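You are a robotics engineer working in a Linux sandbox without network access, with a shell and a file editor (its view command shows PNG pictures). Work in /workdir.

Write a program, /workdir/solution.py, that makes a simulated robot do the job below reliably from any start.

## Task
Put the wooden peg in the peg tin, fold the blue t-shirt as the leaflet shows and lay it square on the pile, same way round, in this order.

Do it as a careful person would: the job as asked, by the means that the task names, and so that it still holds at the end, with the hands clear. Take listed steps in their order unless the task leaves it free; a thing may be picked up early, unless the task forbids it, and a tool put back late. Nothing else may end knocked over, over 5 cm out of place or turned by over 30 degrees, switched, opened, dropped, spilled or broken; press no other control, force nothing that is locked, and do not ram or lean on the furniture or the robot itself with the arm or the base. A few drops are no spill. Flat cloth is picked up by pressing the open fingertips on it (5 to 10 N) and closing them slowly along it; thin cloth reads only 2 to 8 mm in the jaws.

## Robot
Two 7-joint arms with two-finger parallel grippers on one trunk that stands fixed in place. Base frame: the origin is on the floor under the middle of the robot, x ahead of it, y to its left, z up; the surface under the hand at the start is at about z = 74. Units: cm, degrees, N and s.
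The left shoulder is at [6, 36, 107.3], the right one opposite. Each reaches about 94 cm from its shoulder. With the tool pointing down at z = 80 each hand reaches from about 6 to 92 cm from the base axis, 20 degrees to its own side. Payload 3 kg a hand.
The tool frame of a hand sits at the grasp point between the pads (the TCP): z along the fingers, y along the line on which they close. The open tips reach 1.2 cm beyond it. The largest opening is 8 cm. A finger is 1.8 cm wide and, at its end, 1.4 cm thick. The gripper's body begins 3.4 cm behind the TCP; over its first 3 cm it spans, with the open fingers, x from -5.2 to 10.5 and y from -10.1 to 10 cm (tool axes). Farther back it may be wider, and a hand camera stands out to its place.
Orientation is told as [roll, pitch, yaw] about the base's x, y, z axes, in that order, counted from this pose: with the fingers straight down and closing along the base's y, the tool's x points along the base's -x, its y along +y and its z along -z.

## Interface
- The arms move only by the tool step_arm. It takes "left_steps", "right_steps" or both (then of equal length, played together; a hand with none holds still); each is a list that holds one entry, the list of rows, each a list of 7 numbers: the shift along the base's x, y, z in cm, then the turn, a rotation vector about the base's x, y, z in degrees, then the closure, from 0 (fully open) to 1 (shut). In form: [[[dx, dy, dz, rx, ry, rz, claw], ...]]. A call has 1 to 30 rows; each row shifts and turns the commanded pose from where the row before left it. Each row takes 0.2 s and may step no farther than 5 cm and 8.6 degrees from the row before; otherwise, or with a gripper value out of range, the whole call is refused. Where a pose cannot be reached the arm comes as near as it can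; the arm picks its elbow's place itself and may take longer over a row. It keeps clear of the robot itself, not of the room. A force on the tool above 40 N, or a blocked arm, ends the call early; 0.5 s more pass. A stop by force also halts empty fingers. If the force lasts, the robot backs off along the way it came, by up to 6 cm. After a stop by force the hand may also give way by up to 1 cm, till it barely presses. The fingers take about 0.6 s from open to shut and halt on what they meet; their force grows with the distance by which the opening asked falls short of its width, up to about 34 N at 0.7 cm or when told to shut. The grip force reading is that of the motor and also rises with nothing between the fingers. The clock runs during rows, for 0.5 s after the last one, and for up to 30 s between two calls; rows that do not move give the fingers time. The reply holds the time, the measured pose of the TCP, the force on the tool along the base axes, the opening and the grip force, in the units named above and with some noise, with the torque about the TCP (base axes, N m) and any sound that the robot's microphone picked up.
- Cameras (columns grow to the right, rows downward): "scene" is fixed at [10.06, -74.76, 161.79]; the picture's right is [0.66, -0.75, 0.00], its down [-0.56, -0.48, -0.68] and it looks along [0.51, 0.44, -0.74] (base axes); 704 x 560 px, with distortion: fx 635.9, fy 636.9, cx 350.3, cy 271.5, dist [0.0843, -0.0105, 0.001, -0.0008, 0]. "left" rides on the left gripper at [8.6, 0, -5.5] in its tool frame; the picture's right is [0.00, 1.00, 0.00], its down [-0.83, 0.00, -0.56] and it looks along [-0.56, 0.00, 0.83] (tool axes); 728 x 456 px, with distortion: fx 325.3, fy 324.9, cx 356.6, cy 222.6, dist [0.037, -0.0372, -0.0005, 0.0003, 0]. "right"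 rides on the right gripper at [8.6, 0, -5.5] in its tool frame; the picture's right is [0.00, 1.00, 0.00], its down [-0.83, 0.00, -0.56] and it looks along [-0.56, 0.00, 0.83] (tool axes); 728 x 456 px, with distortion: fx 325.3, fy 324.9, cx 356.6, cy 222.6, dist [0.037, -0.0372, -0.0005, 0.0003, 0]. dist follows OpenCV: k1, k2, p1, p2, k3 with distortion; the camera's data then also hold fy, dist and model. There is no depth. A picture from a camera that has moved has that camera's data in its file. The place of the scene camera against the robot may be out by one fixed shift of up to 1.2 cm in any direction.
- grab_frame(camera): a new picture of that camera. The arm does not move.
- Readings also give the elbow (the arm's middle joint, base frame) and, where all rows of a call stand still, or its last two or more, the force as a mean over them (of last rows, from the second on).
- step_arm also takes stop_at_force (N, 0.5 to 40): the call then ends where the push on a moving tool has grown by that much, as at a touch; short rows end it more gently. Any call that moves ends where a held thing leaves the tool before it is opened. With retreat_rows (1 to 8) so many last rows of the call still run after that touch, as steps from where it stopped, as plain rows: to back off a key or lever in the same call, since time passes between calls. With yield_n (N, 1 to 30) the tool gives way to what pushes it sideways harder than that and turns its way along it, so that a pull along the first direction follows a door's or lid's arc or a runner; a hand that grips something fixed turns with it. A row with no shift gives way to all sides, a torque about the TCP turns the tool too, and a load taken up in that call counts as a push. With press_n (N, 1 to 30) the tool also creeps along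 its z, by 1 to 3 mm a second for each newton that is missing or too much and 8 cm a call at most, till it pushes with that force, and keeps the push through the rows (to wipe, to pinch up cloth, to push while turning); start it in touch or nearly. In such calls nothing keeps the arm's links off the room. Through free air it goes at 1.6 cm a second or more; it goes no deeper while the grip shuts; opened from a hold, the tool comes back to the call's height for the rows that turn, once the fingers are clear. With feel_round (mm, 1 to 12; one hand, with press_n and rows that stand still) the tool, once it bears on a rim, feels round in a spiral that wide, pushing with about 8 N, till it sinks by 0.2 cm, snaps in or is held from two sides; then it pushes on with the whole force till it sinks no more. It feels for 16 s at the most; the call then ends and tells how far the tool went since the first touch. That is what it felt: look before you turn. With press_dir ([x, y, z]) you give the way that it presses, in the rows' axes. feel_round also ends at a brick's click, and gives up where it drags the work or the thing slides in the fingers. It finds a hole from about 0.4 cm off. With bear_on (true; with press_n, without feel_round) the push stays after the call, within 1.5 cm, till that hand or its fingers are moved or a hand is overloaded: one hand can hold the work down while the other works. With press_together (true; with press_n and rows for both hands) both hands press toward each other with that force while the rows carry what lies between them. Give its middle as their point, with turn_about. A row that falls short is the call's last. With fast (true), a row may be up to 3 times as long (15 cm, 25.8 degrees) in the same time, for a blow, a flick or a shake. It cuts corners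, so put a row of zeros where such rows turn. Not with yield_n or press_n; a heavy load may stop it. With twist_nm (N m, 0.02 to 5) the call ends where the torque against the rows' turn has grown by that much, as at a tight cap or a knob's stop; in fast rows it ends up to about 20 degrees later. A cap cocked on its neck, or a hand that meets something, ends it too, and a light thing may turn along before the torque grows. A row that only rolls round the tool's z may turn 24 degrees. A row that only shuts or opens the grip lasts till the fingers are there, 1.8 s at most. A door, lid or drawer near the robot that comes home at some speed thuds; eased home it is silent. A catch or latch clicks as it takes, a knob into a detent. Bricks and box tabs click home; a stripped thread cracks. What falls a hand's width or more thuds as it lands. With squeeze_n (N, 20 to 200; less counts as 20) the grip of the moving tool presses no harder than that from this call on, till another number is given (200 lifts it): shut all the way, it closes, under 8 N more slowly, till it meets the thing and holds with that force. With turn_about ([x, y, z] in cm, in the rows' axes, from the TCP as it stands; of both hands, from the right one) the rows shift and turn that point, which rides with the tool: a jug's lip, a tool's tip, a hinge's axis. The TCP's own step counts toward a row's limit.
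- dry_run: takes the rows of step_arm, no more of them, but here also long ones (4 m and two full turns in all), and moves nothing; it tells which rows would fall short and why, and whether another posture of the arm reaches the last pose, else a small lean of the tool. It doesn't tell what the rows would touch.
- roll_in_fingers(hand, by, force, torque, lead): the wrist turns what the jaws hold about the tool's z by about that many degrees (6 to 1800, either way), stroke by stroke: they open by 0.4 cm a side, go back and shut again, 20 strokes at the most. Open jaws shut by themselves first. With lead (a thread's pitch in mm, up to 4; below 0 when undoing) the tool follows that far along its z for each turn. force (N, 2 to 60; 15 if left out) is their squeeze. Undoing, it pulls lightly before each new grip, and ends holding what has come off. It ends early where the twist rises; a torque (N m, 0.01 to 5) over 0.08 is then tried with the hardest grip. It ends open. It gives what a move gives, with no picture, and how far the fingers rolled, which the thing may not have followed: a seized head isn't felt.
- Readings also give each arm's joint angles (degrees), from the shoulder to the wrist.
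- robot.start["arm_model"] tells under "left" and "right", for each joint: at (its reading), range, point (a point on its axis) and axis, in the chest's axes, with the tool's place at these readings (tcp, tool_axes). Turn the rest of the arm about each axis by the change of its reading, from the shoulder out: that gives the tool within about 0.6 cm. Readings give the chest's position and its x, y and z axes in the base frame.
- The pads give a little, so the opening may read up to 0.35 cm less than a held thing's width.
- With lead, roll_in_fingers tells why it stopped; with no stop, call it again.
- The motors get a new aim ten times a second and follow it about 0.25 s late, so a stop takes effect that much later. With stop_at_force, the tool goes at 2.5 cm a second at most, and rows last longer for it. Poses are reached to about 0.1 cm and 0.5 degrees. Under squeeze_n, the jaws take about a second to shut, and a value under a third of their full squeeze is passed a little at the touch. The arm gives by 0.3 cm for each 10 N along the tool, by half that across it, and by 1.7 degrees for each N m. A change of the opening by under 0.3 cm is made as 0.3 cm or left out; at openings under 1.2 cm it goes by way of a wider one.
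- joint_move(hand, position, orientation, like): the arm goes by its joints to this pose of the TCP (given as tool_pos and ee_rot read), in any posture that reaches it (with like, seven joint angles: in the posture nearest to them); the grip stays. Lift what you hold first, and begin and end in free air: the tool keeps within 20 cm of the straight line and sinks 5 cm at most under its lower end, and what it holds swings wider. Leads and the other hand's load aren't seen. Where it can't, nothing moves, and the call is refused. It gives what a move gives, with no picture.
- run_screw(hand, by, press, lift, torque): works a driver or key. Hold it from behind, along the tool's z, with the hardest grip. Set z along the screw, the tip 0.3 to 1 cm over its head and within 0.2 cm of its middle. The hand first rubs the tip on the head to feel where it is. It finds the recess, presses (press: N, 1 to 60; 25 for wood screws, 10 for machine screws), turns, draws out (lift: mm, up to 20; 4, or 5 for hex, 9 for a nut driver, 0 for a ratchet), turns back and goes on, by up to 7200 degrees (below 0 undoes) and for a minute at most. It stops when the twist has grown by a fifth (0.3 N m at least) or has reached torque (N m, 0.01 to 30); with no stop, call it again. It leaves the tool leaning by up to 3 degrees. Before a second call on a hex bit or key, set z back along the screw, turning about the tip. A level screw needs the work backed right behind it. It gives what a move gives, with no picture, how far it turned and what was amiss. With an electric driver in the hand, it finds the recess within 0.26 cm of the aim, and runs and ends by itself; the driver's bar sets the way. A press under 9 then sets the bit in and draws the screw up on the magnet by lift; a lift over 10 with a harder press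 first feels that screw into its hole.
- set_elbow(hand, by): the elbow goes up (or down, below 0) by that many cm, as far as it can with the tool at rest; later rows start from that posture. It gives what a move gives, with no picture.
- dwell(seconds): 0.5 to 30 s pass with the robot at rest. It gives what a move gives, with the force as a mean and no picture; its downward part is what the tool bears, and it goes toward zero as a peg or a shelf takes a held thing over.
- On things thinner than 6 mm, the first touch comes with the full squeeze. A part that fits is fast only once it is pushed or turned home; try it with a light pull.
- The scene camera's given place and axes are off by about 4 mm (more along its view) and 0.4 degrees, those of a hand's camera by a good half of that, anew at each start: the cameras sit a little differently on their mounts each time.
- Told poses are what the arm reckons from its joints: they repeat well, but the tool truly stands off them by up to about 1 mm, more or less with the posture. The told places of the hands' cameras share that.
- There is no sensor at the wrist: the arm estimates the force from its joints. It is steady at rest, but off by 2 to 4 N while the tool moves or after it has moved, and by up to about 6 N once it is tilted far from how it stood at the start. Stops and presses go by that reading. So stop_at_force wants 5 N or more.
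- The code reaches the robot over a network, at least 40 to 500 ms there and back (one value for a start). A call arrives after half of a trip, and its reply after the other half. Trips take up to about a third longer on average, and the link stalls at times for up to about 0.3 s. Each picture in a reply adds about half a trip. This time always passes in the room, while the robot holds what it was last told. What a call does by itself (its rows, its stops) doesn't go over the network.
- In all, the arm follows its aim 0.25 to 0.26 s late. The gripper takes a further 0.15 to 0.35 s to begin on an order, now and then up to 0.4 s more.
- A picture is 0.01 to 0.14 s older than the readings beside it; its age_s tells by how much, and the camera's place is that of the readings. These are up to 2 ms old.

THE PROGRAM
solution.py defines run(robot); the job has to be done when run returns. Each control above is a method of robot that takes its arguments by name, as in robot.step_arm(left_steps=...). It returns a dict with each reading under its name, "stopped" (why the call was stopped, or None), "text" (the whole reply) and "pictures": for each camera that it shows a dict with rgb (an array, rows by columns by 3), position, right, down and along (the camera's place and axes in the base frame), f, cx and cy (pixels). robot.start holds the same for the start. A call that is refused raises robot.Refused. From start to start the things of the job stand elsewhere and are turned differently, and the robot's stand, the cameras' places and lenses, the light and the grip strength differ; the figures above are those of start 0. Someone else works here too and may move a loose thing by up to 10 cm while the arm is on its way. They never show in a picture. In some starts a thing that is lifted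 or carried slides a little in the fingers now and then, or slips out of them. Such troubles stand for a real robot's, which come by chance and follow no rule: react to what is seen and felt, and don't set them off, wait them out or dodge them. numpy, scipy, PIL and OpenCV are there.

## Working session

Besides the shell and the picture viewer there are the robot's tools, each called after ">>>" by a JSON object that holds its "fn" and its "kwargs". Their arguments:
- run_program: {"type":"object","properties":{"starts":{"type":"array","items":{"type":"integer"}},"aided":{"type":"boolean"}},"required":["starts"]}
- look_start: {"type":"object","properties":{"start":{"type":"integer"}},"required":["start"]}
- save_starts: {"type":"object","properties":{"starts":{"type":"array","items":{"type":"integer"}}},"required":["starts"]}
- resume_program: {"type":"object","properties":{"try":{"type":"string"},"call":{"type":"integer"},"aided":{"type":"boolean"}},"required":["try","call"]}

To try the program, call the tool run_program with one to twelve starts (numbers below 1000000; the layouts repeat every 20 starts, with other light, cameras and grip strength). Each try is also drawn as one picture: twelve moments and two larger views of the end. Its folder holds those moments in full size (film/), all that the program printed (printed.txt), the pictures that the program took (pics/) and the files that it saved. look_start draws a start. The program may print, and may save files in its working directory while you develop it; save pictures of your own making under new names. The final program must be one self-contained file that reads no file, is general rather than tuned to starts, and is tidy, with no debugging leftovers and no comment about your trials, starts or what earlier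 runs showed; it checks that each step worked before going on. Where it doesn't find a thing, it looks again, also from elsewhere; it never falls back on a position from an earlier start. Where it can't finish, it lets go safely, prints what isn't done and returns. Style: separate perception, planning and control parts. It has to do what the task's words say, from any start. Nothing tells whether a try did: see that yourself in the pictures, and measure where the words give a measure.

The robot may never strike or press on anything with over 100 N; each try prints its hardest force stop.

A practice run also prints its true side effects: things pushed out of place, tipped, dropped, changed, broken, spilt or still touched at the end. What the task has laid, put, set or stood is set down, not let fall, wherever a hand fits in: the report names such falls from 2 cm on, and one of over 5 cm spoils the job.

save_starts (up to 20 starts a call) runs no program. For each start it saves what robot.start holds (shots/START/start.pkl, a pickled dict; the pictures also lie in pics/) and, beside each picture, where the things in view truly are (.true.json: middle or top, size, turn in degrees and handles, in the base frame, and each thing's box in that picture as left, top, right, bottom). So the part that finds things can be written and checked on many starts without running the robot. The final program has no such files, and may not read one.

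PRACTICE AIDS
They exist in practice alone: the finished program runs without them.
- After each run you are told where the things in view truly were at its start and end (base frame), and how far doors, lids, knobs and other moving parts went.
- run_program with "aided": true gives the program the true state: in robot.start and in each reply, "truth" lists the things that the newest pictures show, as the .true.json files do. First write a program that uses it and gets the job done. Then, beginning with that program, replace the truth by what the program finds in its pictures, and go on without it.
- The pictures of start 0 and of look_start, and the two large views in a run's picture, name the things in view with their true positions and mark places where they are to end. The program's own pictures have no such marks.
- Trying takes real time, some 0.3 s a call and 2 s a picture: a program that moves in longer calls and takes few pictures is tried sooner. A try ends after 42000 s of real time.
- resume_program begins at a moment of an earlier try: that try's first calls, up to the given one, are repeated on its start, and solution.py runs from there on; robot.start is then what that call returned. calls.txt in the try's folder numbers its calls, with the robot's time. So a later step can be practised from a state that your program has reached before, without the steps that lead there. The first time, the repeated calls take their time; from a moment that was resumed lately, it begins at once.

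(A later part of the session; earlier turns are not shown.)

View /workdir/tmp/m0.png

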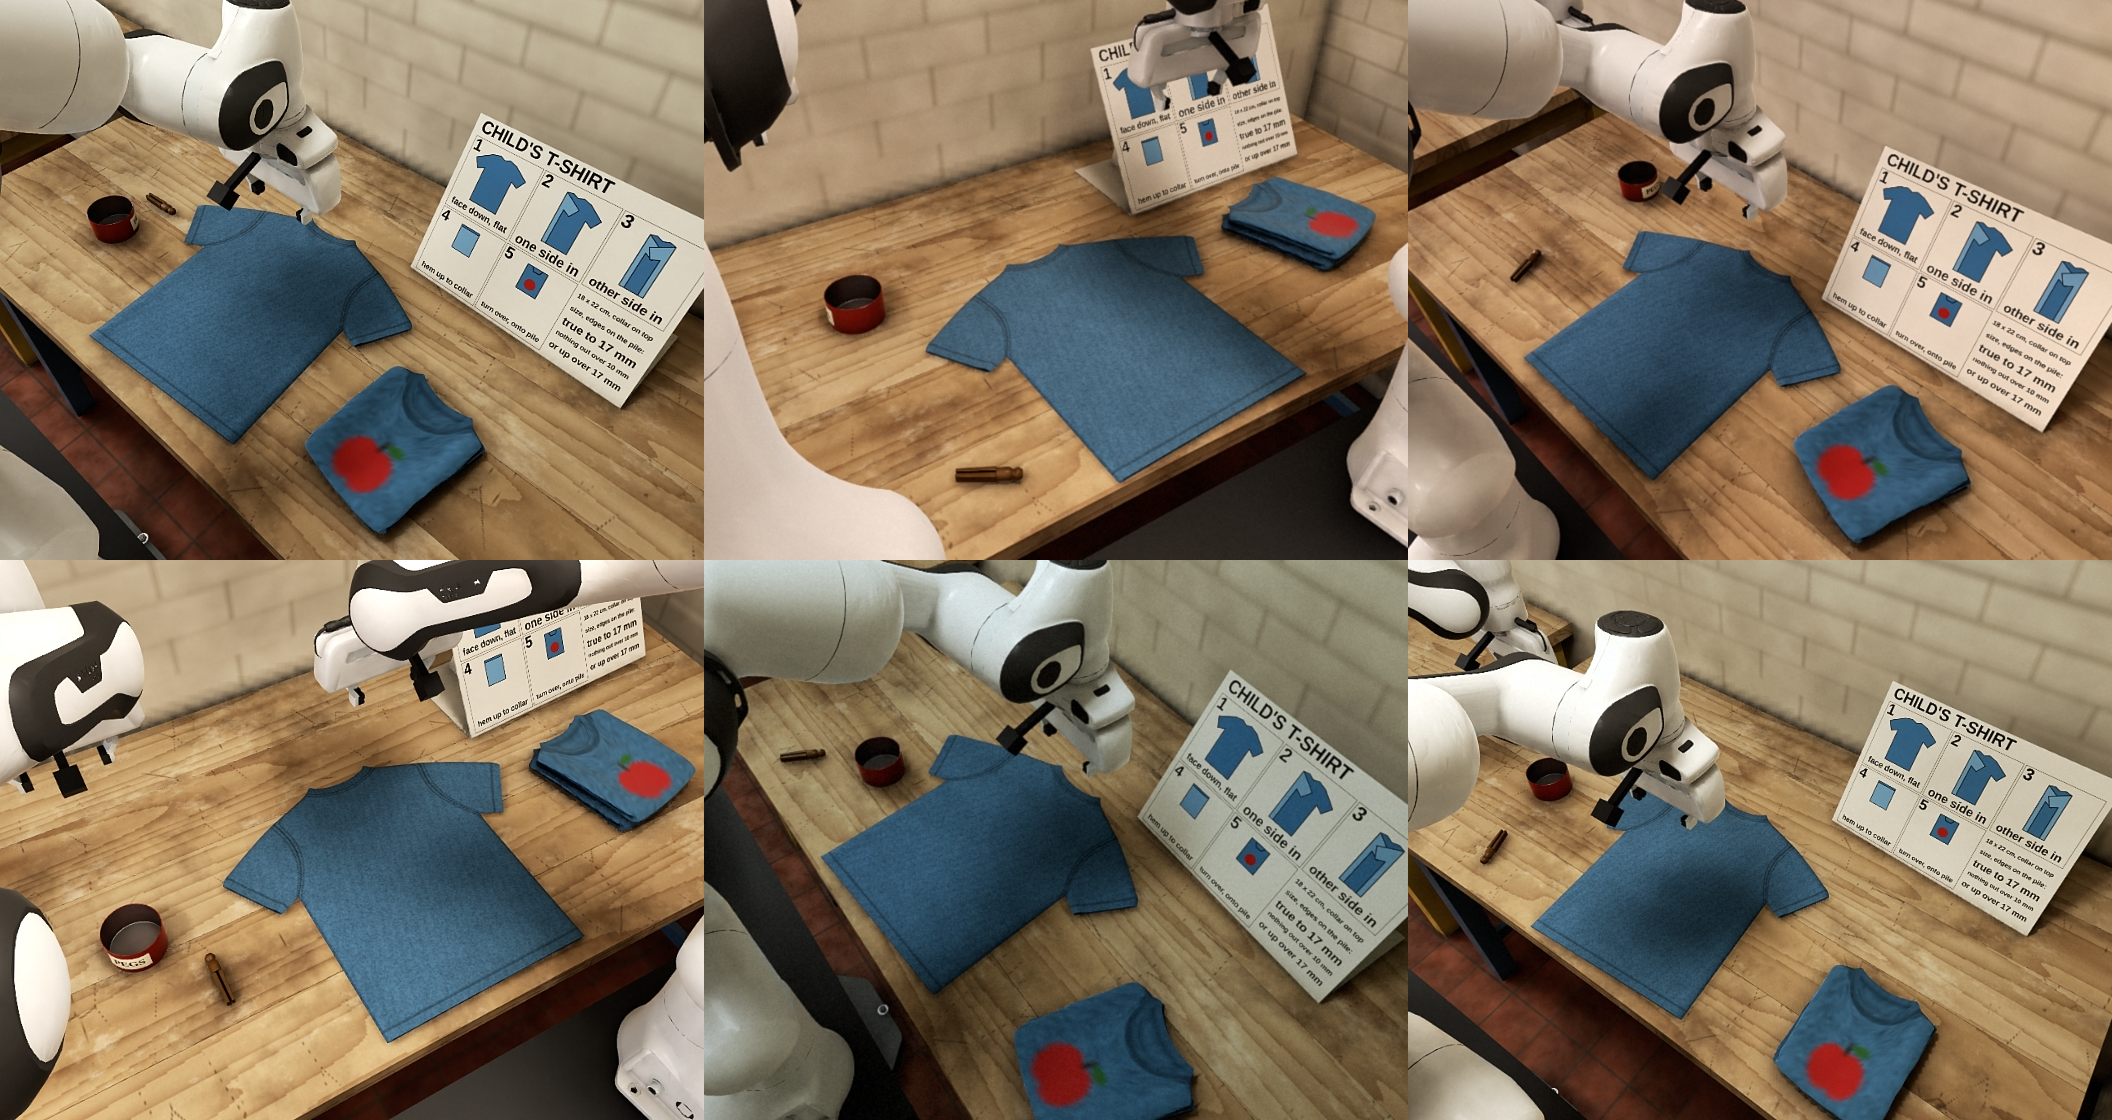

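View /workdir/tmp/m6.png

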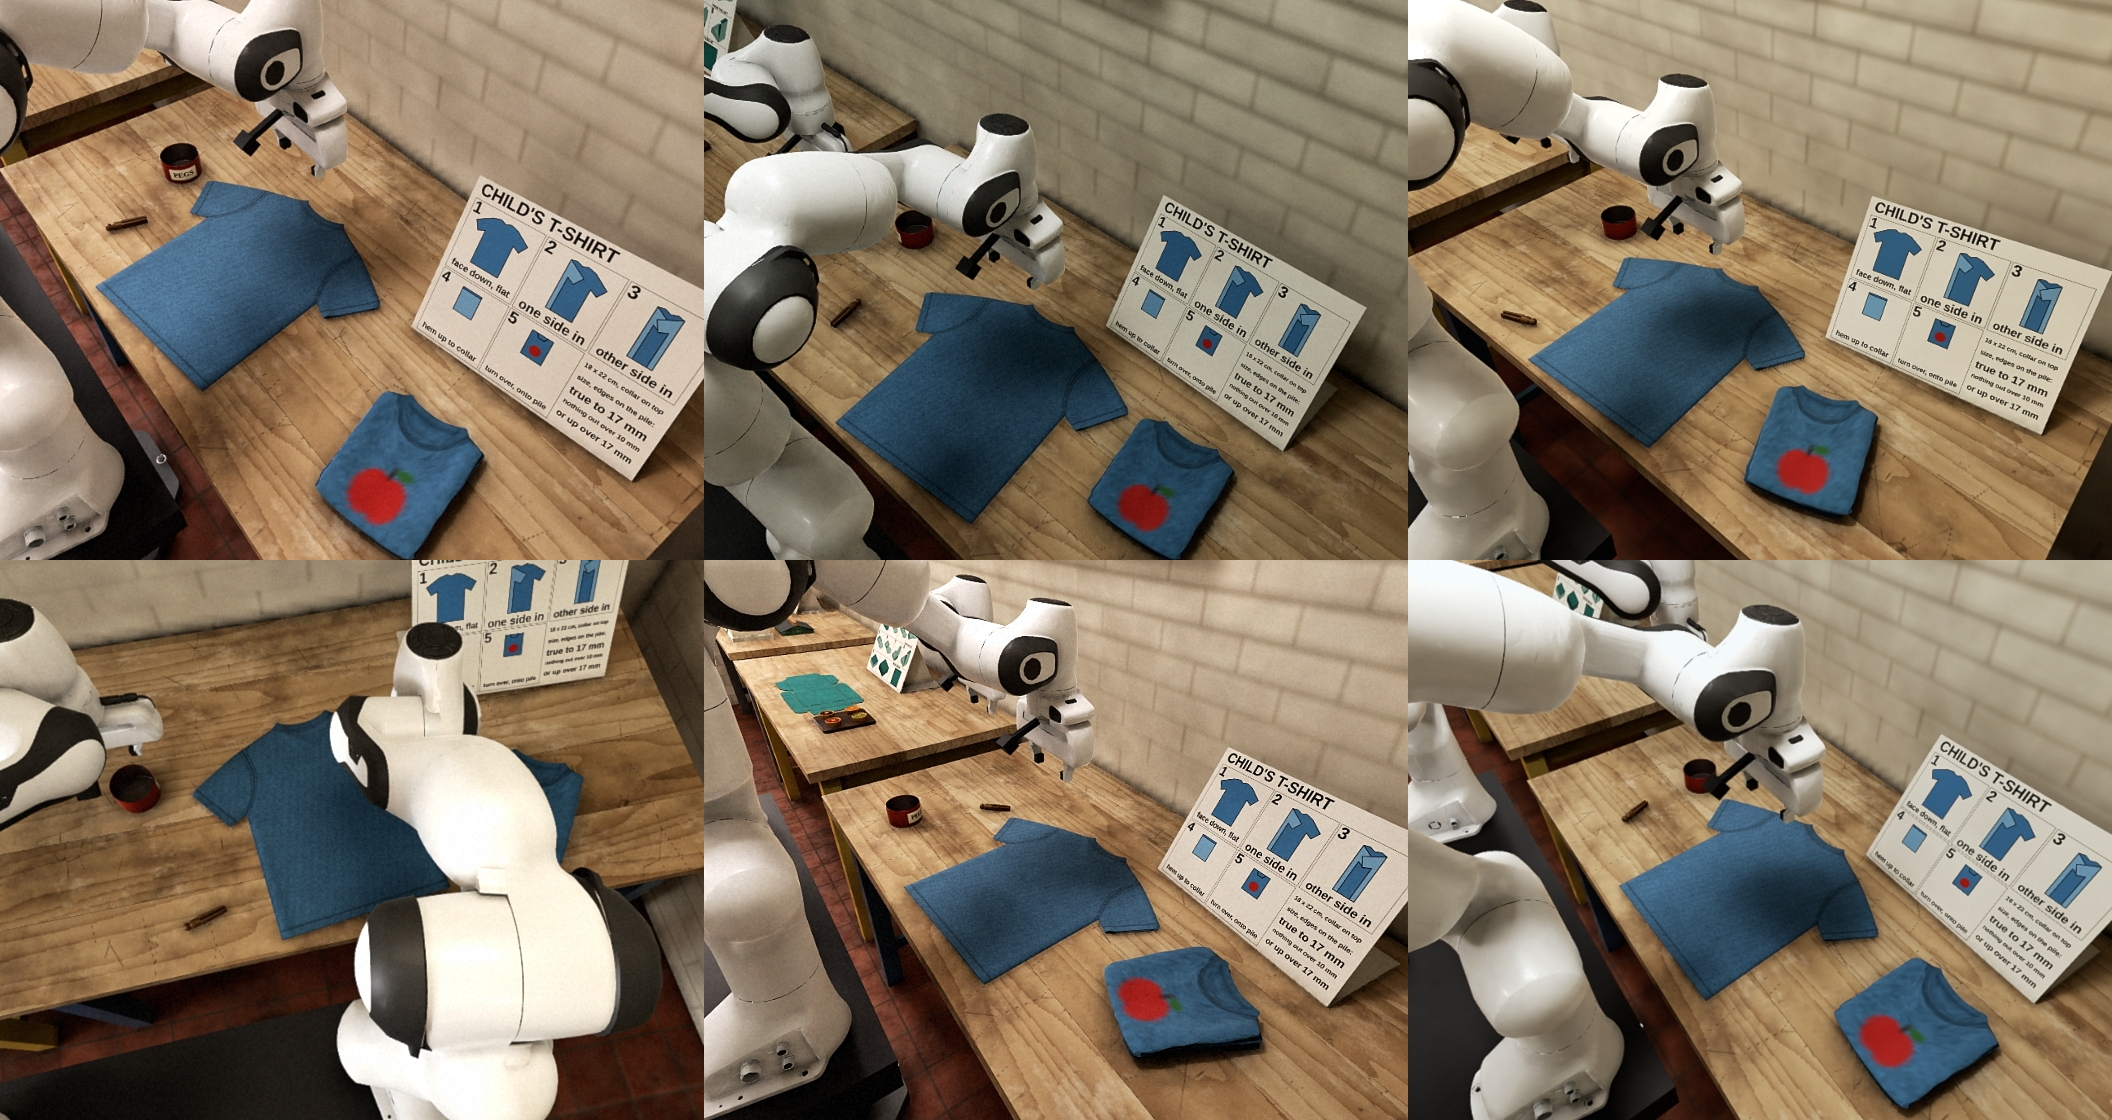

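View /workdir/tmp/m12.png

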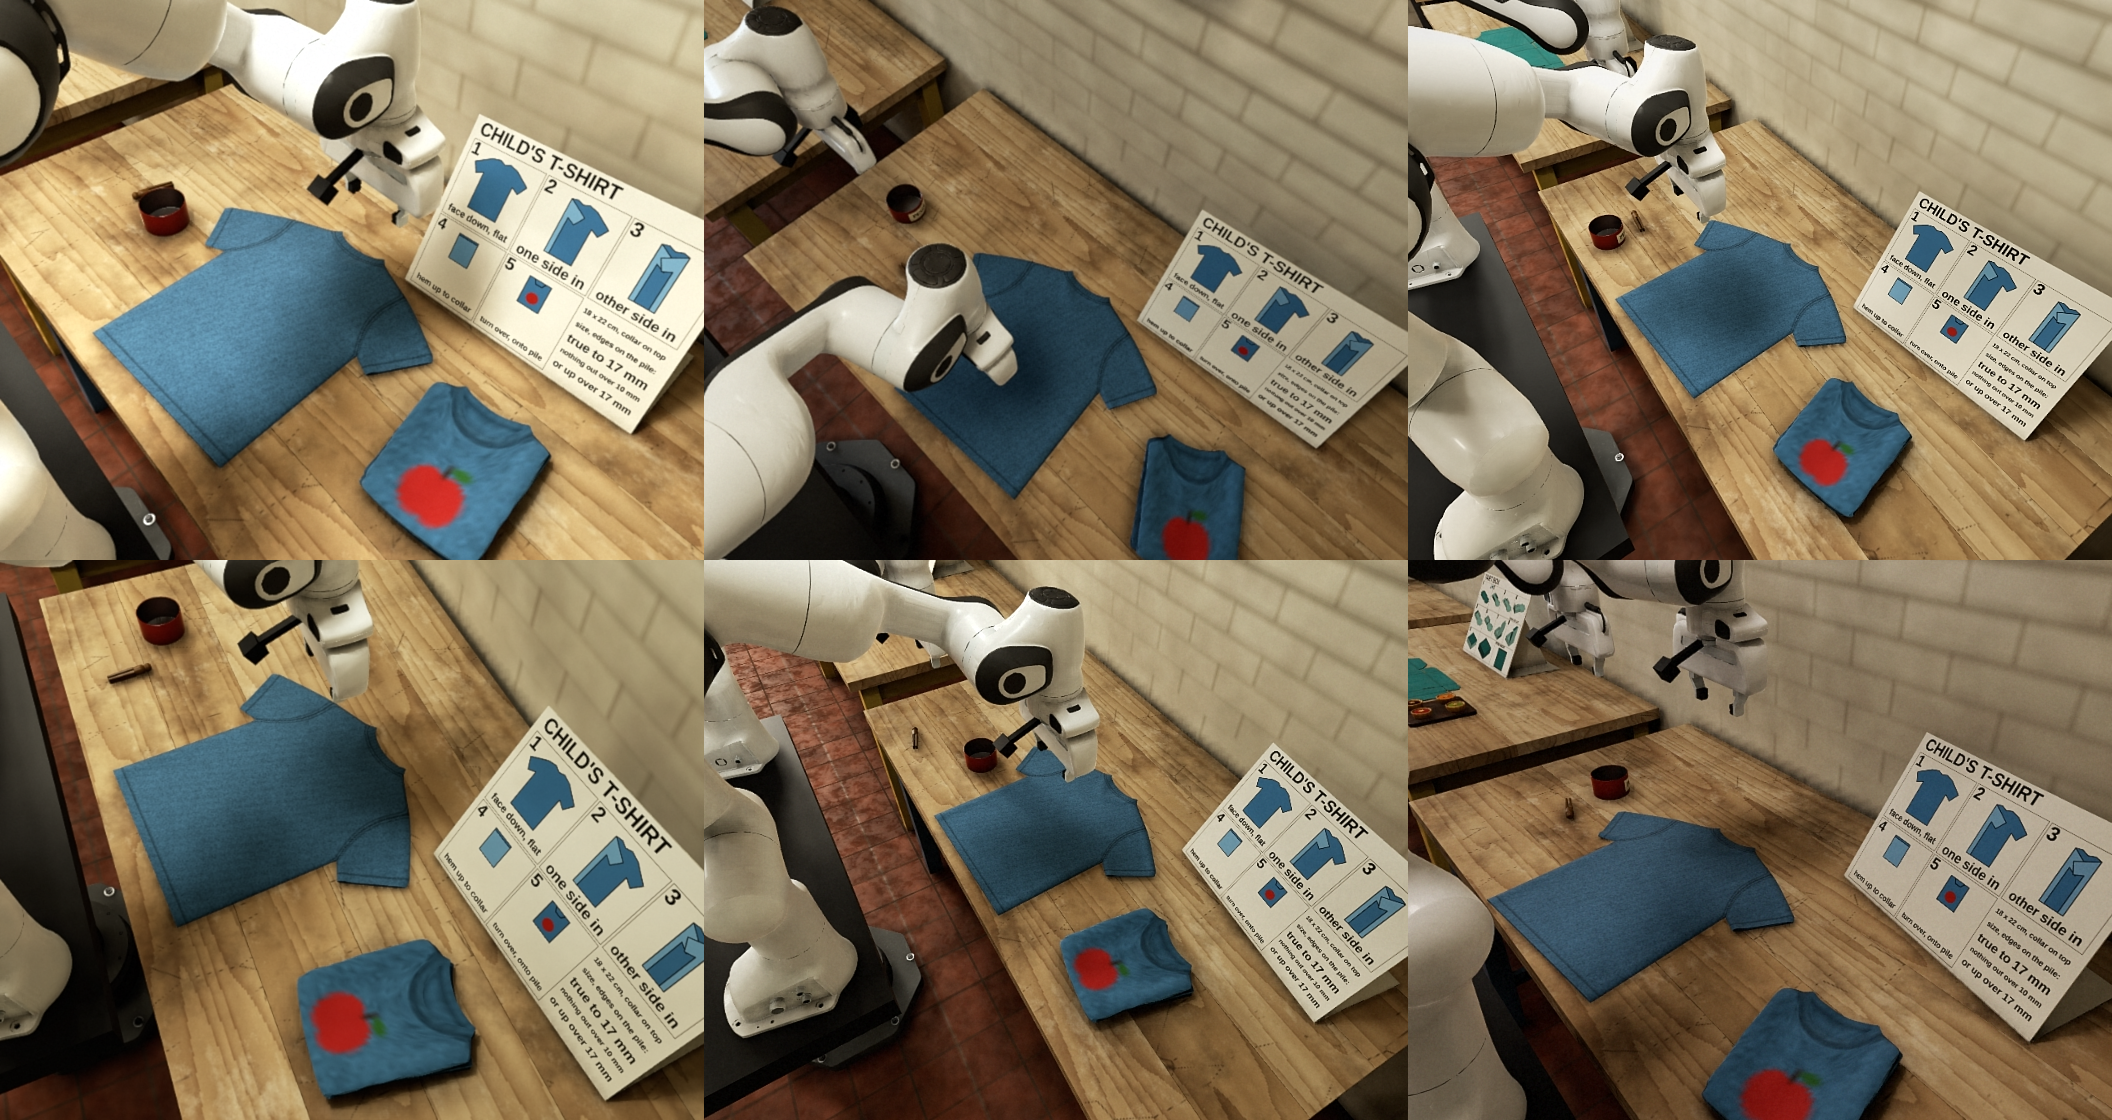

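```bash
cd /workdir; python3 -c "
import json,pickle,numpy as np
for i in range(20):
    th={}
    for c in ['scene','left','right']:
        for t in json.load(open(f'shots/{i}/pics/000_{c}.true.json'))['things']:
            th[(t['name'],tuple(t['centre']))]=t
    d=pickle.load(open(f'shots/{i}/start.pkl','rb'))
    print('==',i,'chest',d['chest position'],'L',d['left_tool_pos'],'R',d['right_tool_pos'],'cam',d['pictures']['scene']['position'])
    for t in th.values():
        if 'corners' in t:
            c=np.array(t['own_corners']); n=np.array(t['neck']); h=(c[0]+c[1])/2; a=n-h
            print('  shirt',t['centre'],'hemw %.1f span %.1f len %.1f ang %.0f'%(np.linalg.norm(c[0]-c[1]),np.linalg.norm(c[2]-c[3]),np.linalg.norm(a),np.degrees(np.arctan2(a[1],a[0]))),'hem',h[:2],t['top_z'])
        else: print('  ',t['name'][:10],t['centre'],t['size'],t['yaw'],t['foot_top_z'])
"
```

```text
== 0 chest [-0.01, 0.01, 107.29] L [53.71, 21.25, 106.46] R [55.33, -23.04, 101.97] cam [ 10.06 -74.76 161.79]
   wooden peg [58.9, 17.7, 74.8] [1.6, 8.2, 1.6] 1.0 [73.8, 75.7]
   peg tin [49.2, 19.0, 76.5] [8.4, 8.4, 5.0] 58.0 [74.0, 79.0]
  shirt [55.1, -14.4, 74.2] hemw 33.3 span 50.5 len 43.4 ang 4 hem [ 32.  -16.1] 74.8
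   folded blu [48.3, -51.1, 77.1] [18.9, 22.9, 2.1] -99.0 [76.1, 78.2]
   folded blu [49.2, -51.4, 75.0] [18.9, 22.9, 2.1] -101.0 [73.8, 76.2]
== 1 chest [0.01, 0.01, 107.31] L [65.1, 24.63, 108.18] R [54.42, -36.66, 104.71] cam [-23.9   31.4  151.06]
   wooden peg [31.2, 8.4, 74.8] [1.6, 8.2, 1.6] -30.0 [73.8, 75.7]
   peg tin [68.1, 12.4, 76.5] [8.4, 8.4, 5.0] 160.0 [74.0, 79.0]
  shirt [46.6, -20.0, 74.2] hemw 33.3 span 50.4 len 43.5 ang 4 hem [ 23.5 -21.4] 74.8
   folded blu [51.8, -62.7, 77.1] [18.9, 22.9, 2.1] -69.0 [76.1, 78.2]
   folded blu [52.6, -61.8, 75.0] [18.9, 22.9, 2.1] -72.0 [73.8, 76.2]
   t-shirt le [79.9, -60.7, 87.3] [42.0, 19.3, 26.5] -88.0 [74.0, 100.5]
== 2 chest [0.01, 0.0, 107.29] L [58.1, 10.08, 106.42] R [54.79, -31.32, 104.1] cam [  5.43 -84.94 165.07]
   wooden peg [37.3, 8.0, 74.8] [1.6, 8.2, 1.6] 110.0 [73.8, 75.7]
   peg tin [67.5, 10.2, 76.5] [8.4, 8.4, 5.0] 12.0 [74.0, 79.0]
  shirt [48.5, -26.3, 74.2] hemw 33.3 span 50.5 len 43.5 ang 1 hem [ 25.35 -26.75] 74.8
   t-shirt le [80.7, -59.9, 87.3] [42.0, 19.3, 26.5] -87.0 [74.0, 100.5]
   folded blu [50.5, -66.4, 77.1] [18.9, 22.9, 2.1] -109.0 [76.1, 78.2]
== 3 chest [0.0, 0.01, 107.3] L [60.4, 19.41, 106.03] R [57.56, -21.98, 103.49] cam [ -7.93  18.56 169.42]
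   wooden peg [43.9, 12.0, 74.8] [1.6, 8.2, 1.6] 90.0 [73.8, 75.7]
   peg tin [54.6, 20.2, 76.5] [8.4, 8.4, 5.0] -119.0 [74.0, 79.0]
  shirt [48.0, -20.4, 74.2] hemw 33.3 span 50.5 len 43.5 ang 1 hem [ 24.85 -20.65] 74.8
== 4 chest [0.01, -0.01, 107.31] L [47.91, 20.92, 102.74] R [56.89, -29.31, 102.44] cam [ 17.08 -79.3  169.28]
   wooden peg [31.1, 19.8, 74.8] [1.6, 8.2, 1.6] 63.0 [73.8, 75.7]
   peg tin [41.5, 8.0, 76.5] [8.4, 8.4, 5.0] 134.0 [74.0, 79.0]
  shirt [48.1, -18.1, 74.2] hemw 33.3 span 50.5 len 43.4 ang 5 hem [ 25.05 -20.  ] 74.9
   t-shirt le [81.6, -50.6, 87.3] [42.0, 19.3, 26.5] -92.0 [74.0, 100.5]
   folded blu [40.0, -60.0, 77.1] [18.9, 22.9, 2.1] -107.0 [76.1, 78.2]
   folded blu [40.9, -59.8, 75.0] [18.9, 22.9, 2.1] -110.0 [73.8, 76.2]
== 5 chest [0.0, -0.0, 107.29] L [64.3, 21.6, 98.8] R [48.86, -28.46, 106.42] cam [  7.03 -73.2  171.57]
   wooden peg [41.2, 13.2, 74.8] [1.6, 8.2, 1.6] -68.0 [73.8, 75.7]
   peg tin [59.4, 16.8, 76.5] [8.4, 8.4, 5.0] 139.0 [74.0, 79.0]
  shirt [57.3, -21.4, 74.2] hemw 33.3 span 50.4 len 43.4 ang 4 hem [ 34.2 -22.8] 74.8
== 6 chest [0.02, -0.0, 107.3] L [55.73, 21.79, 102.31] R [57.78, -24.06, 103.57] cam [ 13.16 -95.51 168.61]
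   wooden peg [36.1, 10.7, 74.8] [1.6, 8.2, 1.6] -107.0 [73.8, 75.7]
   peg tin [53.6, 19.1, 76.5] [8.4, 8.4, 5.0] -21.0 [74.0, 79.0]
  shirt [49.2, -14.4, 74.2] hemw 33.3 span 50.4 len 43.4 ang 8 hem [ 26.3 -17.5] 74.8
== 7 chest [-0.0, 0.01, 107.31] L [48.54, 18.94, 102.86] R [52.71, -28.91, 105.41] cam [ -6.43 -93.9  192.93]
   wooden peg [40.4, 10.1, 74.8] [1.6, 8.2, 1.6] 101.0 [73.8, 75.7]
   peg tin [65.8, 18.1, 76.5] [8.4, 8.4, 5.0] -130.0 [74.0, 79.0]
  shirt [47.9, -24.4, 74.2] hemw 33.3 span 50.5 len 43.5 ang 6 hem [ 24.9  -26.95] 74.8
   folded blu [53.2, -62.9, 77.1] [18.9, 22.9, 2.1] -82.0 [76.1, 78.2]
== 8 chest [-0.02, 0.0, 107.31] L [56.2, 10.97, 101.72] R [53.71, -31.87, 100.52] cam [ -5.83 -96.82 163.14]
   wooden peg [33.5, 1.8, 74.8] [1.6, 8.2, 1.6] 20.0 [73.8, 75.7]
   peg tin [68.3, 11.4, 76.5] [8.4, 8.4, 5.0] -154.0 [74.0, 79.0]
  shirt [52.1, -24.7, 74.2] hemw 33.3 span 50.5 len 43.5 ang 3 hem [ 28.95 -25.75] 74.8
   folded blu [47.4, -64.2, 77.1] [18.9, 22.9, 2.1] -69.0 [76.1, 78.2]
   folded blu [48.2, -63.3, 75.0] [18.9, 22.9, 2.1] -72.0 [73.8, 76.2]
== 9 chest [0.02, 0.01, 107.3] L [55.15, 2.65, 105.81] R [50.4, -44.13, 97.52] cam [  3.83 -23.73 186.86]
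   wooden peg [36.3, -3.6, 74.8] [1.6, 8.2, 1.6] -163.0 [73.8, 75.7]
   peg tin [64.4, 6.1, 76.5] [8.4, 8.4, 5.0] 36.0 [74.0, 79.0]
  shirt [54.1, -30.9, 74.2] hemw 33.4 span 50.5 len 43.4 ang 6 hem [ 31.1 -33.3] 74.8
   folded blu [45.5, -68.8, 77.1] [18.9, 22.9, 2.1] -121.0 [76.1, 78.2]
   folded blu [46.4, -68.5, 75.0] [18.9, 22.9, 2.1] -124.0 [73.8, 76.2]
== 10 chest [0.0, 0.0, 107.3] L [66.42, 15.63, 99.95] R [58.77, -27.48, 102.17] cam [   8.4  -101.33  145.7 ]
   wooden peg [63.0, 6.4, 74.8] [1.6, 8.2, 1.6] -130.0 [73.8, 75.7]
   peg tin [41.6, 15.1, 76.5] [8.4, 8.4, 5.0] 33.0 [74.0, 79.0]
  shirt [55.3, -26.3, 74.2] hemw 33.3 span 50.4 len 43.5 ang 3 hem [ 32.2 -27.7] 74.8
== 11 chest [-0.01, 0.01, 107.31] L [58.82, 16.59, 103.92] R [45.96, -32.91, 106.97] cam [  9.06 -83.35 160.2 ]
   wooden peg [39.0, 12.1, 74.8] [1.6, 8.2, 1.6] -69.0 [73.8, 75.7]
   peg tin [57.9, 12.7, 76.5] [8.4, 8.4, 5.0] -174.0 [74.0, 79.0]
  shirt [49.8, -22.5, 74.2] hemw 33.2 span 50.4 len 43.4 ang 2 hem [ 26.7 -23.4] 74.8
   folded blu [52.8, -64.6, 77.1] [18.9, 22.9, 2.1] -94.0 [76.1, 78.2]
== 12 chest [0.02, -0.0, 107.3] L [53.23, 19.14, 107.93] R [61.7, -31.61, 99.22] cam [ 13.7  -81.57 157.49]
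   wooden peg [50.8, 20.5, 74.8] [1.6, 8.2, 1.6] -100.0 [73.8, 75.7]
   peg tin [48.4, 11.3, 76.5] [8.4, 8.4, 5.0] -138.0 [74.0, 79.0]
  shirt [50.1, -19.4, 74.2] hemw 33.3 span 50.5 len 43.4 ang 4 hem [ 27.  -21.1] 74.8
   t-shirt le [82.6, -49.5, 87.3] [42.0, 19.3, 26.5] -86.0 [74.0, 100.5]
   folded blu [51.7, -59.1, 77.1] [18.9, 22.9, 2.1] -80.0 [76.1, 78.2]
   folded blu [52.8, -57.9, 75.0] [18.9, 22.9, 2.1] -82.0 [73.8, 76.2]
== 13 chest [0.0, -0.01, 107.29] L [57.97, 21.5, 103.43] R [48.74, -23.27, 100.0] cam [ 35.22 -55.64 185.75]
   wooden peg [55.0, 8.1, 74.8] [1.6, 8.2, 1.6] 0.0 [73.8, 75.7]
   peg tin [66.2, 23.1, 76.5] [8.4, 8.4, 5.0] 12.0 [74.0, 79.0]
  shirt [60.1, -24.4, 74.2] hemw 33.3 span 50.5 len 43.4 ang 4 hem [ 37.  -26.1] 74.8
== 14 chest [0.0, -0.0, 107.3] L [53.1, 26.42, 107.01] R [48.99, -15.66, 107.5] cam [ 17.95 -84.27 166.94]
   wooden peg [50.1, 22.2, 74.8] [1.6, 8.2, 1.6] 172.0 [73.8, 75.7]
   peg tin [41.1, 20.1, 76.5] [8.4, 8.4, 5.0] 55.0 [74.0, 79.0]
  shirt [58.6, -14.6, 74.2] hemw 33.3 span 50.5 len 43.4 ang 5 hem [ 35.55 -16.6 ] 74.8
== 15 chest [0.0, 0.01, 107.3] L [58.02, 30.55, 106.04] R [57.82, -24.5, 103.78] cam [ 32.86 -92.39 172.81]
   wooden peg [33.9, 16.9, 74.8] [1.6, 8.2, 1.6] 93.0 [73.8, 75.7]
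   peg tin [42.7, 26.7, 76.5] [8.4, 8.4, 5.0] 179.0 [74.0, 79.0]
  shirt [50.1, -19.4, 74.2] hemw 33.3 span 50.5 len 43.4 ang 4 hem [ 27.  -21.1] 74.8
== 16 chest [0.0, -0.02, 107.31] L [51.61, 11.82, 102.71] R [56.8, -38.09, 106.08] cam [ 22.69 -98.81 166.64]
   wooden peg [45.5, 19.9, 74.8] [1.6, 8.2, 1.6] 160.0 [73.8, 75.7]
   peg tin [57.4, 2.2, 76.5] [8.4, 8.4, 5.0] 166.0 [74.0, 79.0]
  shirt [62.9, -25.6, 74.2] hemw 33.3 span 50.5 len 43.5 ang 2 hem [ 39.75 -26.35] 74.8
   folded blu [56.4, -65.6, 77.1] [18.9, 22.9, 2.1] -100.0 [76.1, 78.2]
   folded blu [57.4, -65.8, 75.0] [18.9, 22.9, 2.1] -103.0 [73.8, 76.2]
== 17 chest [0.02, -0.0, 107.3] L [57.65, 26.66, 104.2] R [60.06, -15.48, 108.18] cam [  4.27 -89.87 142.13]
   wooden peg [47.3, 23.9, 74.8] [1.6, 8.2, 1.6] -23.0 [73.8, 75.7]
   peg tin [58.8, 26.1, 76.5] [8.4, 8.4, 5.0] 62.0 [74.0, 79.0]
  shirt [47.1, -10.4, 74.2] hemw 33.3 span 50.5 len 43.4 ang 5 hem [ 24.05 -12.5 ] 75.0
== 18 chest [-0.01, -0.01, 107.29] L [51.66, 21.54, 100.9] R [64.8, -24.19, 98.29] cam [-1.0170e+01 -1.0000e-02  2.2149e+02]
   wooden peg [30.7, 26.1, 74.8] [1.6, 8.2, 1.6] 29.0 [73.8, 75.7]
   peg tin [52.2, 19.8, 76.5] [8.4, 8.4, 5.0] 130.0 [74.0, 79.0]
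  shirt [49.4, -16.1, 74.2] hemw 33.3 span 50.4 len 43.4 ang 2 hem [ 26.3  -17.05] 74.8
   t-shirt le [78.7, -56.1, 87.3] [42.0, 19.3, 26.5] -90.0 [74.0, 100.5]
   folded blu [42.4, -52.8, 77.1] [18.9, 22.9, 2.1] -101.0 [76.1, 78.2]
   folded blu [43.4, -53.0, 75.0] [18.9, 22.9, 2.1] -104.0 [73.8, 76.2]
== 19 chest [0.01, 0.0, 107.33] L [55.59, 16.95, 98.35] R [50.48, -34.91, 102.69] cam [ 21.01 -87.64 168.56]
   wooden peg [44.0, -0.4, 74.8] [1.6, 8.2, 1.6] -68.0 [73.8, 75.7]
   peg tin [33.9, 17.1, 76.5] [8.4, 8.4, 5.0] -100.0 [74.0, 79.0]
  shirt [48.2, -24.3, 74.2] hemw 33.3 span 50.5 len 43.5 ang 4 hem [ 25.1 -25.9] 74.8
   folded blu [45.6, -66.7, 77.1] [18.9, 22.9, 2.1] -75.0 [76.1, 78.2]
   folded blu [46.5, -65.5, 75.0] [18.9, 22.9, 2.1] -77.0 [73.8, 76.2]
   t-shirt le [84.2, -54.6, 87.3] [42.0, 19.3, 26.5] -86.0 [74.0, 100.5]
```

```bash
cd /workdir; mkdir -p dev; cat > dev/lib0.py <<'EOF'
import time, pickle
import numpy as np, cv2
from scipy.spatial.transform import Rotation as Rot, Slerp

HANDS = ("left", "right")
def unit(v):
    v = np.asarray(v, float); return v / np.linalg.norm(v)
def ori(yaw, lean=(0, 0), tilt=0.0):
    """yaw in deg; hand body leans toward horizontal direction `lean` by tilt deg."""
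    r = Rot.from_euler("z", yaw, degrees=True)
    if tilt:
        ax = np.cross([0, 0, 1], unit([lean[0], lean[1], 0]))
        r = Rot.from_rotvec(ax * np.radians(tilt)) * r
    return r

class Arms:
    def __init__(self, robot):
        self.robot = robot; self.r = robot.start; self.t0 = time.time()
        self.claw = {h: (1.0 if self.r[h + "_finger_force"] > 8 else float(np.clip(1 - self.r[h + "_finger_gap"] / 8, 0, 1))) for h in HANDS}
        self.truth = {}
        self.note(self.r)
    def note(self, r):
        for t in r.get("truth", []) or []:
            k = t["name"]
            if k.startswith("folded"): k += "_top" if t["centre"][2] > 76 else "_low"
            self.truth[k] = t
    def pos(self, h): return np.array(self.r[h + "_tool_pos"], float)
    def rot(self, h): return Rot.from_euler("xyz", self.r[h + "_ee_rot"], degrees=True)
    def gap(self, h): return self.r[h + "_finger_gap"]
    def log(self, tag, hands=HANDS):
        r = self.r
        print("%-10s t=%.1f" % (tag, r["t"]), *["| %s %s %s F%s gap %.2f gf %.0f" % (h[0], r[h + "_tool_pos"], r[h + "_ee_rot"], r[h + "_wrist_force"], r[h + "_finger_gap"], r[h + "_finger_force"]) for h in hands], r["stopped"] or "", flush=True)
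    def send(self, rows, tag="", **kw):
        n = len(next(iter(rows.values())))
        for i in range(0, n, 30):
            a = {h + "_steps": [[[float(x) for x in r] for r in v[i:i + 30]]] for h, v in rows.items()}
            r = self.robot.step_arm(**a, **kw)
            self.r = {**self.r, **r}; self.note(r)
            for h, v in rows.items(): self.claw[h] = v[min(i + 29, n - 1)][6]
            if r["stopped"]: break
        self.log(tag, list(rows))
        return self.r["stopped"]
    def path(self, paths, step=4.5, turn=8.0, tag="path", **kw):
        """paths: hand -> list of (pos, rot, gap or None); same count for both."""
        cur = {h: (self.pos(h), self.rot(h), self.claw[h]) for h in paths}
        rows = {h: [] for h in paths}
        for k in range(len(next(iter(paths.values())))):
            seg = {}; n = 1
            for h in paths:
                p, r, g = paths[h][k]; p0, r0, c0 = cur[h]
                p = p0 if p is None else np.asarray(p, float); r = r0 if r is None else r
                c = c0 if g is None else 1 - g / 8
                dp = p - p0; dr = (r * r0.inv()).as_rotvec(degrees=True)
                n = max(n, int(np.ceil(np.linalg.norm(dp) / step)), int(np.ceil(np.linalg.norm(dr) / turn)))
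                seg[h] = (dp, dr, c0, c); cur[h] = (p, r, c)
            for h, (dp, dr, c0, c) in seg.items():
                rows[h] += [[*(dp / n), *(dr / n), c0 + (c - c0) * (i + 1) / n] for i in range(n)]
        return self.send(rows, tag, **kw)
    def go(self, h, p=None, r=None, g=None, **kw):
        return self.path({h: [(p, r, g)]}, **kw)
    def grip(self, hands, gap, n=1, hold=0, tag="grip", **kw):
        c = 1 - gap / 8
        return self.send({h: [[0] * 6 + [self.claw[h] + (c - self.claw[h]) * min(1, (i + 1) / n)] for i in range(n + hold)] for h in hands}, tag, **kw)
    def look(self, cam):
        r = self.robot.grab_frame(camera=cam); self.note(r)
        return r["pictures"][cam]
def P(xy, z): return np.array([xy[0], xy[1], z], float)
EOF
cat > dev/e1.py <<'EOF'
def run(robot):
    A = Arms(robot)
    s = A.truth["blue t-shirt"]; c = np.array(s["own_corners"])[:, :2]
    hem = (c[0] + c[1]) / 2; u = unit(np.array(s["neck"][:2]) - hem); v = np.array([-u[1], u[0]])
    ang = np.degrees(np.arctan2(u[1], u[0]))
    S = lambda a, b: hem + a * u + b * v
    pl, pr = S(2.5, 14.0), S(32.5, 21.5)
    A.path({"left": [(P(pl, 90), ori(ang), 3.5), (P(pl, 77), ori(ang), 3.5)], "right": [(P(pr, 90), ori(ang), 3.5), (P(pr, 77), ori(ang), 3.5)]})
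    print(A.r["text"], list(A.r["pictures"]))
    for h in HANDS:
        A.go(h, A.pos(h) - [0, 0, 3], step=0.25, stop_at_force=5, tag="touch")
        print(A.r["text"])
    A.look("left"); A.look("right")
    A.grip(HANDS, 3.5, n=4, press_n=7)
    A.grip(HANDS, 0, n=10, hold=2, press_n=7)
    print(A.r["text"])
    A.look("left"); A.look("right"); A.look("scene")
    def arc(a, b, th):
        R = b - 9.0
        return P(S(a, 9 + R * np.cos(th)), 75.4 + 0.8 * R * np.sin(th) + th / np.pi * 1.0)
    for ths in (np.radians([15, 30, 45, 60, 75, 90]), np.radians([105, 120, 135, 150, 165, 180])):
        A.path({"left": [(arc(2.5, 13, t), None, None) for t in ths], "right": [(arc(32.5, 20.5, t), None, None) for t in ths]}, step=2)
        A.look("left"); A.look("right"); A.look("scene")
    A.grip(HANDS, 3.5, n=3, hold=1)
    A.path({h: [(A.pos(h) + [0, 0, 12], None, None)] for h in HANDS}, step=2)
    A.look("left"); A.look("right"); A.look("scene")
    print(A.truth["blue t-shirt"])
EOF
cat dev/lib0.py dev/e1.py > solution.py
```

```text
(no output)
```

>>> {"fn": "run_program", "kwargs": {"starts": [0], "aided": true}}

```text
start 0: the program ran to its end; ended at 37 s after 23 calls; force stops 0; side effects: none; picture: runs/003_start0/film.png
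truly, at the start (base frame, cm): wooden peg middle [58.9, 17.7, 74.8], turned 1.0 degrees; peg tin middle [49.2, 19.0, 76.5], turned 58.0 degrees; blue t-shirt middle [55.1, -14.4, 74.2], its own corners (two of the hem, then the upper outer ends) [[33.2, -32.7, 74.2], [30.8, 0.5, 74.2], [64.8, 11.6, 74.3], [68.4, -38.8, 74.3]], the middle of its top edge [75.3, -13.0, 74.2], 100% lying open; folded blue t-shirt middle [48.3, -51.1, 77.1], turned -99.0 degrees; folded blue t-shirt middle [49.2, -51.4, 75.0], turned -101.0 degrees
truly, at the end (base frame, cm): wooden peg middle [58.9, 17.7, 74.8], turned 1.0 degrees; peg tin middle [49.2, 19.0, 76.5], turned 58.0 degrees; blue t-shirt middle [55.2, -16.9, 74.5], its own corners (two of the hem, then the upper outer ends) [[33.2, -31.2, 74.2], [32.1, -13.8, 76.9], [67.0, -13.8, 75.4], [68.5, -37.0, 74.2]], the middle of its top edge [75.1, -11.1, 74.2], 74% lying open; folded blue t-shirt middle [49.2, -51.4, 75.0], turned -101.0 degrees; folded blue t-shirt middle [48.3, -51.1, 77.1], turned -99.0 degrees; t-shirt leaflet middle [87.1, -52.2, 87.3], turned -93.0 degrees
hest position: [-0.02, 0.01, 107.29]
chest axes: [[1.0, 0.0, 0.0001], [0.0, 1.0, 0.0], [-0.0001, 0.0, 1.0]]
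stopped in row 8 (right hand): the force on the tool changed by as much as was asked; the commanded pose now lies on the row's line, as far along as the tool got
grip       t=10.7 | l [33.54, -2.02, 75.44] [-0.3, -0.1, 4.3] F[-1.8, 2.4, 6.1] gap 3.48 gf 0 | r [62.86, 7.73, 75.45] [0.2, 0.1, 3.8] F[1.1, -0.7, 7.4] gap 3.51 gf 0 
grip       t=19.5 | l [33.56, -2.03, 75.45] [-0.6, -0.1, 4.3] F[-0.6, -1.1, 7.4] gap 0.38 gf 24 | r [62.88, 7.78, 75.46] [0.4, -0.1, 3.7] F[1.4, 0.5, 6.4] gap 0.46 gf 6 
t: 19.5
left_tool_pos: [33.56, -2.03, 75.45]
left_ee_rot: [-0.6, -0.1, 4.3]
left_wrist_force: [-0.6, -1.1, 7.4]
left_mean force: [-0.65, -1.04, 7.0]
left_ft_torque: [0.09, -0.15, -0.1]
left_finger_gap: 0.38
left_finger_force: 24.0
left_joint angles: [36.2, 28.0, 13.2, 139.6, -25.8, 13.7, 77.3]
left_elbow: [22.61, 21.5, 131.41]
right_tool_pos: [62.88, 7.78, 75.46]
right_ee_rot: [0.4, -0.1, 3.7]
right_wrist_force: [1.4, 0.5, 6.4]
right_mean force: [1.25, 0.58, 6.91]
right_ft_torque: [-0.18, 0.22, -0.06]
right_finger_gap: 0.46
right_finger_force: 6.2
right_joint angles: [30.4, 55.7, 8.9, 81.6, -10.3, 43.2, 39.2]
right_elbow: [31.81, -19.41, 118.4]
left joints allow a turn about the tool's z of: [310.0, -110.0]
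right joints allow a turn about the tool's z of: [100.0, -270.0]
chest position: [-0.03, 0.01, 107.29]
chest axes: [[1.0, 0.0, 0.0002], [0.0, 1.0, 0.0], [-0.0002, 0.0, 1.0]]
path       t=24.4 | l [33.78, -6.86, 78.86] [-0.4, 0.0, 4.3] F[-0.6, -0.1, 0.1] gap 0.38 gf 24 | r [63.75, -4.85, 84.74] [0.2, 0.3, 3.7] F[0.1, -0.4, 0.5] gap 0.46 gf 6 
path       t=29.3 | l [34.15, -10.97, 76.45] [-0.4, 0.0, 4.3] F[-0.1, 0.5, 1.1] gap 0.38 gf 23 | r [64.56, -16.29, 76.41] [0.1, 0.3, 3.7] F[-0.7, 1.0, 1.5] gap 0.46 gf 6 
grip       t=33.5 | l [34.12, -10.95, 76.4] [-0.4, 0.0, 4.3] F[-1.0, -1.1, -0.9] gap 3.48 gf 0 | r [64.58, -16.24, 76.41] [0.1, 0.3, 3.7] F[-0.4, 0.6, 0.3] gap 3.46 gf 0 
path       t=35.6 | l [34.08, -10.96, 88.36] [-0.4, 0.0, 4.3] F[-0.2, -0.6, -1.0] gap 3.48 gf 0 | r [64.54, -16.32, 88.41] [0.1, 0.1, 3.8] F[-0.6, -0.2, -0.4] gap 3.46 gf 0 
{'name': 'blue t-shirt', 'centre': [55.2, -16.9, 74.5], 'corners': [[31.6, -6.7, 74.9], [33.2, -31.2, 74.2], [68.5, -37.0, 74.2], [76.2, -5.5, 74.2]], 'top_z': 77.3, 'own_corners': [[33.2, -31.2, 74.2], [32.1, -13.8, 76.9], [67.0, -13.8, 75.4], [68.5, -37.0, 74.2]], 'lies_open': 0.74, 'neck': [75.1, -11.1, 74.2]}
```

```bash
cd /workdir; ls runs/003_start0 runs/003_start0/*/; head -c 3500 runs/003_start0/printed.txt; cat runs/003_start0/calls.txt | cut -c1-150
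```

```text
runs/003_start0:
calls.txt
film
film.png
pics
printed.txt
solution.py

runs/003_start0/film/:
00_0s.png
01_6s.png
02_11s.png
03_11s.png
04_20s.png
05_21s.png
06_26s.png
07_31s.png
08_36s.png
09_36s.png
10_37s.png
11_37s.png

runs/003_start0/pics/:
000_left.json
000_left.png
000_right.json
000_right.png
000_scene.json
000_scene.png
005_left.json
005_left.png
006_right.json
006_right.png
011_left.json
011_left.png
012_right.json
012_right.png
013_scene.json
013_scene.png
015_left.json
015_left.png
016_right.json
016_right.png
017_scene.json
017_scene.png
019_left.json
019_left.png
020_right.json
020_right.png
021_scene.json
021_scene.png
024_left.json
024_left.png
026_right.json
026_right.png
027_scene.json
027_scene.png
path       t=3.1 | l [33.41, -1.94, 76.94] [-0.1, 0.0, 4.4] F[-1.0, -0.2, 0.2] gap 3.51 gf 0 | r [62.79, 7.7, 77.0] [0.1, 0.2, 3.8] F[-0.9, 1.4, -0.5] gap 3.51 gf 0 
t: 3.1
left_tool_pos: [33.41, -1.94, 76.94]
left_ee_rot: [-0.1, 0.0, 4.4]
left_wrist_force: [-1.0, -0.2, 0.2]
left_ft_torque: [0.01, -0.11, 0.02]
left_finger_gap: 3.51
left_finger_force: 0.0
left_joint angles: [34.4, 25.5, 15.5, 140.6, -24.3, 16.1, 76.3]
left_elbow: [21.9, 22.49, 132.4]
right_tool_pos: [62.79, 7.7, 77.0]
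right_ee_rot: [0.1, 0.2, 3.8]
right_wrist_force: [-0.9, 1.4, -0.5]
right_ft_torque: [-0.14, -0.16, -0.1]
right_finger_gap: 3.51
right_finger_force: 0.0
right_joint angles: [30.2, 53.7, 9.2, 82.6, -10.3, 44.5, 39.2]
right_elbow: [31.5, -19.59, 119.41]
left joints allow a turn about the tool's z of: [310.0, -110.0]
right joints allow a turn about the tool's z of: [100.0, -270.0]
chest position: [-0.0, 0.01, 107.29]
chest axes: [[1.0, 0.0, -0.0001], [0.0, 1.0, 0.0], [0.0001, 0.0, 1.0]] []
touch      t=5.5 | l [33.49, -1.98, 75.52] [-0.2, 0.0, 4.3] F[-2.2, 0.6, 2.0] gap 3.51 gf 0 stopped in row 8 (left hand): the force on the tool changed by as much as was asked; the commanded pose now lies on the row's line, as far along as the tool got
t: 5.5
left_tool_pos: [33.49, -1.98, 75.52]
left_ee_rot: [-0.2, 0.0, 4.3]
left_wrist_force: [-2.2, 0.6, 2.0]
left_ft_torque: [-0.08, -0.21, 0.1]
left_finger_gap: 3.51
left_finger_force: 0.0
left_joint angles: [36.0, 27.9, 13.5, 139.5, -25.7, 14.4, 77.3]
left_elbow: [22.58, 21.59, 131.5]
right_tool_pos: [62.81, 7.7, 77.03]
right_ee_rot: [0.1, 0.1, 3.8]
right_wrist_force: [-1.1, 1.5, -0.7]
right_ft_torque: [-0.13, -0.17, -0.1]
right_finger_gap: 3.51
right_finger_force: 0.1
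right_joint angles: [30.2, 53.8, 9.1, 82.6, -10.3, 44.5, 39.2]
right_elbow: [31.5, -19.59, 119.41]
left joints allow a turn about the tool's z of: [310.0, -110.0]
chest position: [-0.02, 0.02, 107.29]
chest axes: [[1.0, 0.0, 0.0001], [0.0, 1.0, -0.0001], [-0.0001, 0.0001, 1.0]]
stopped in row 8 (left hand): the force on the tool changed by as much as was asked; the commanded pose now lies on the row's line, as far along as the tool got
touch      t=8.0 | r [62.8, 7.69, 75.53] [0.1, 0.1, 3.8] F[2.1, 0.2, 2.8] gap 3.51 gf 0 stopped in row 8 (right hand): the force on the tool changed by as much as was asked; the commanded pose now lies on the row's line, as far along as the tool got
t: 8.0
left_tool_pos: [33.49, -1.97, 75.54]
left_ee_rot: [-0.1, 0.0, 4.4]
left_wrist_force: [-2.0, 0.5, 1.8]
left_ft_torque: [-0.07, -0.21, 0.1]
left_finger_gap: 3.51
left_finger_force: 0.1
left_joint angles: [36.0, 27.9, 13.5, 139.6, -25.7, 14.5, 77.3]
left_elbow: [22.58, 21.59, 131.5]
right_tool_pos: [62.8, 7.69, 75.53]
right_ee_rot: [0.1, 0.1, 3.8]
right_wrist_force: [2.1, 0.2, 2.8]
right_ft_torque: [-0.02, 0.2, -0.11]
right_finger_gap: 3.51
right_finger_force: 0.0
right_joint angles: [30.4, 55.5, 8.9, 81.7, -10.4, 43.6, 39.2]
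right_elbow: [31.81, -19.4, 118.5]
right joints allow a turn about the tool's z of: [100.0, -270.0]
chest position: [-0.02, 0.01, 107.29]
chest axes: [[1.0, 0.0, 0.0001], [0.0, 1.0, 0.0], [-0.0001, 0.0, 1.0]]
stopped in row 8 (right hand): the force on the tool changed by as much as was asked; the commanded pose now lies on the row's line, as far along as the tool got
grip       t=10.7 | l [33.54, -2.02, 75.44] [-0.3, -0.1, 4.3] F[-1.8, 2.4, 6.1] gap 3.48 gf 0 | r [62.86, 7.73, 75.45] [0.2, 0.1, 3.8] F[1.1, -0.7, 7.4] gap 3.51 gf 0 
grip       t=19.5 | l [33.1 3.1 s step_arm
2 5.5 s step_arm
3 8.0 s step_arm
4 8.3 s grab_frame
5 8.9 s grab_frame
6 10.7 s step_arm
7 19.5 s step_arm
8 19.9 s grab_frame
9 20.4 s grab_frame
10 21.0 s grab_frame
11 24.4 s step_arm
12 24.8 s grab_frame
13 25.3 s grab_frame
14 25.9 s grab_frame
15 29.3 s step_arm
16 29.6 s grab_frame
17 30.2 s grab_frame
18 30.7 s grab_frame
19 33.5 s step_arm
20 35.6 s step_arm
21 36.0 s grab_frame
22 36.5 s grab_frame
23 37.0 s grab_frame
```

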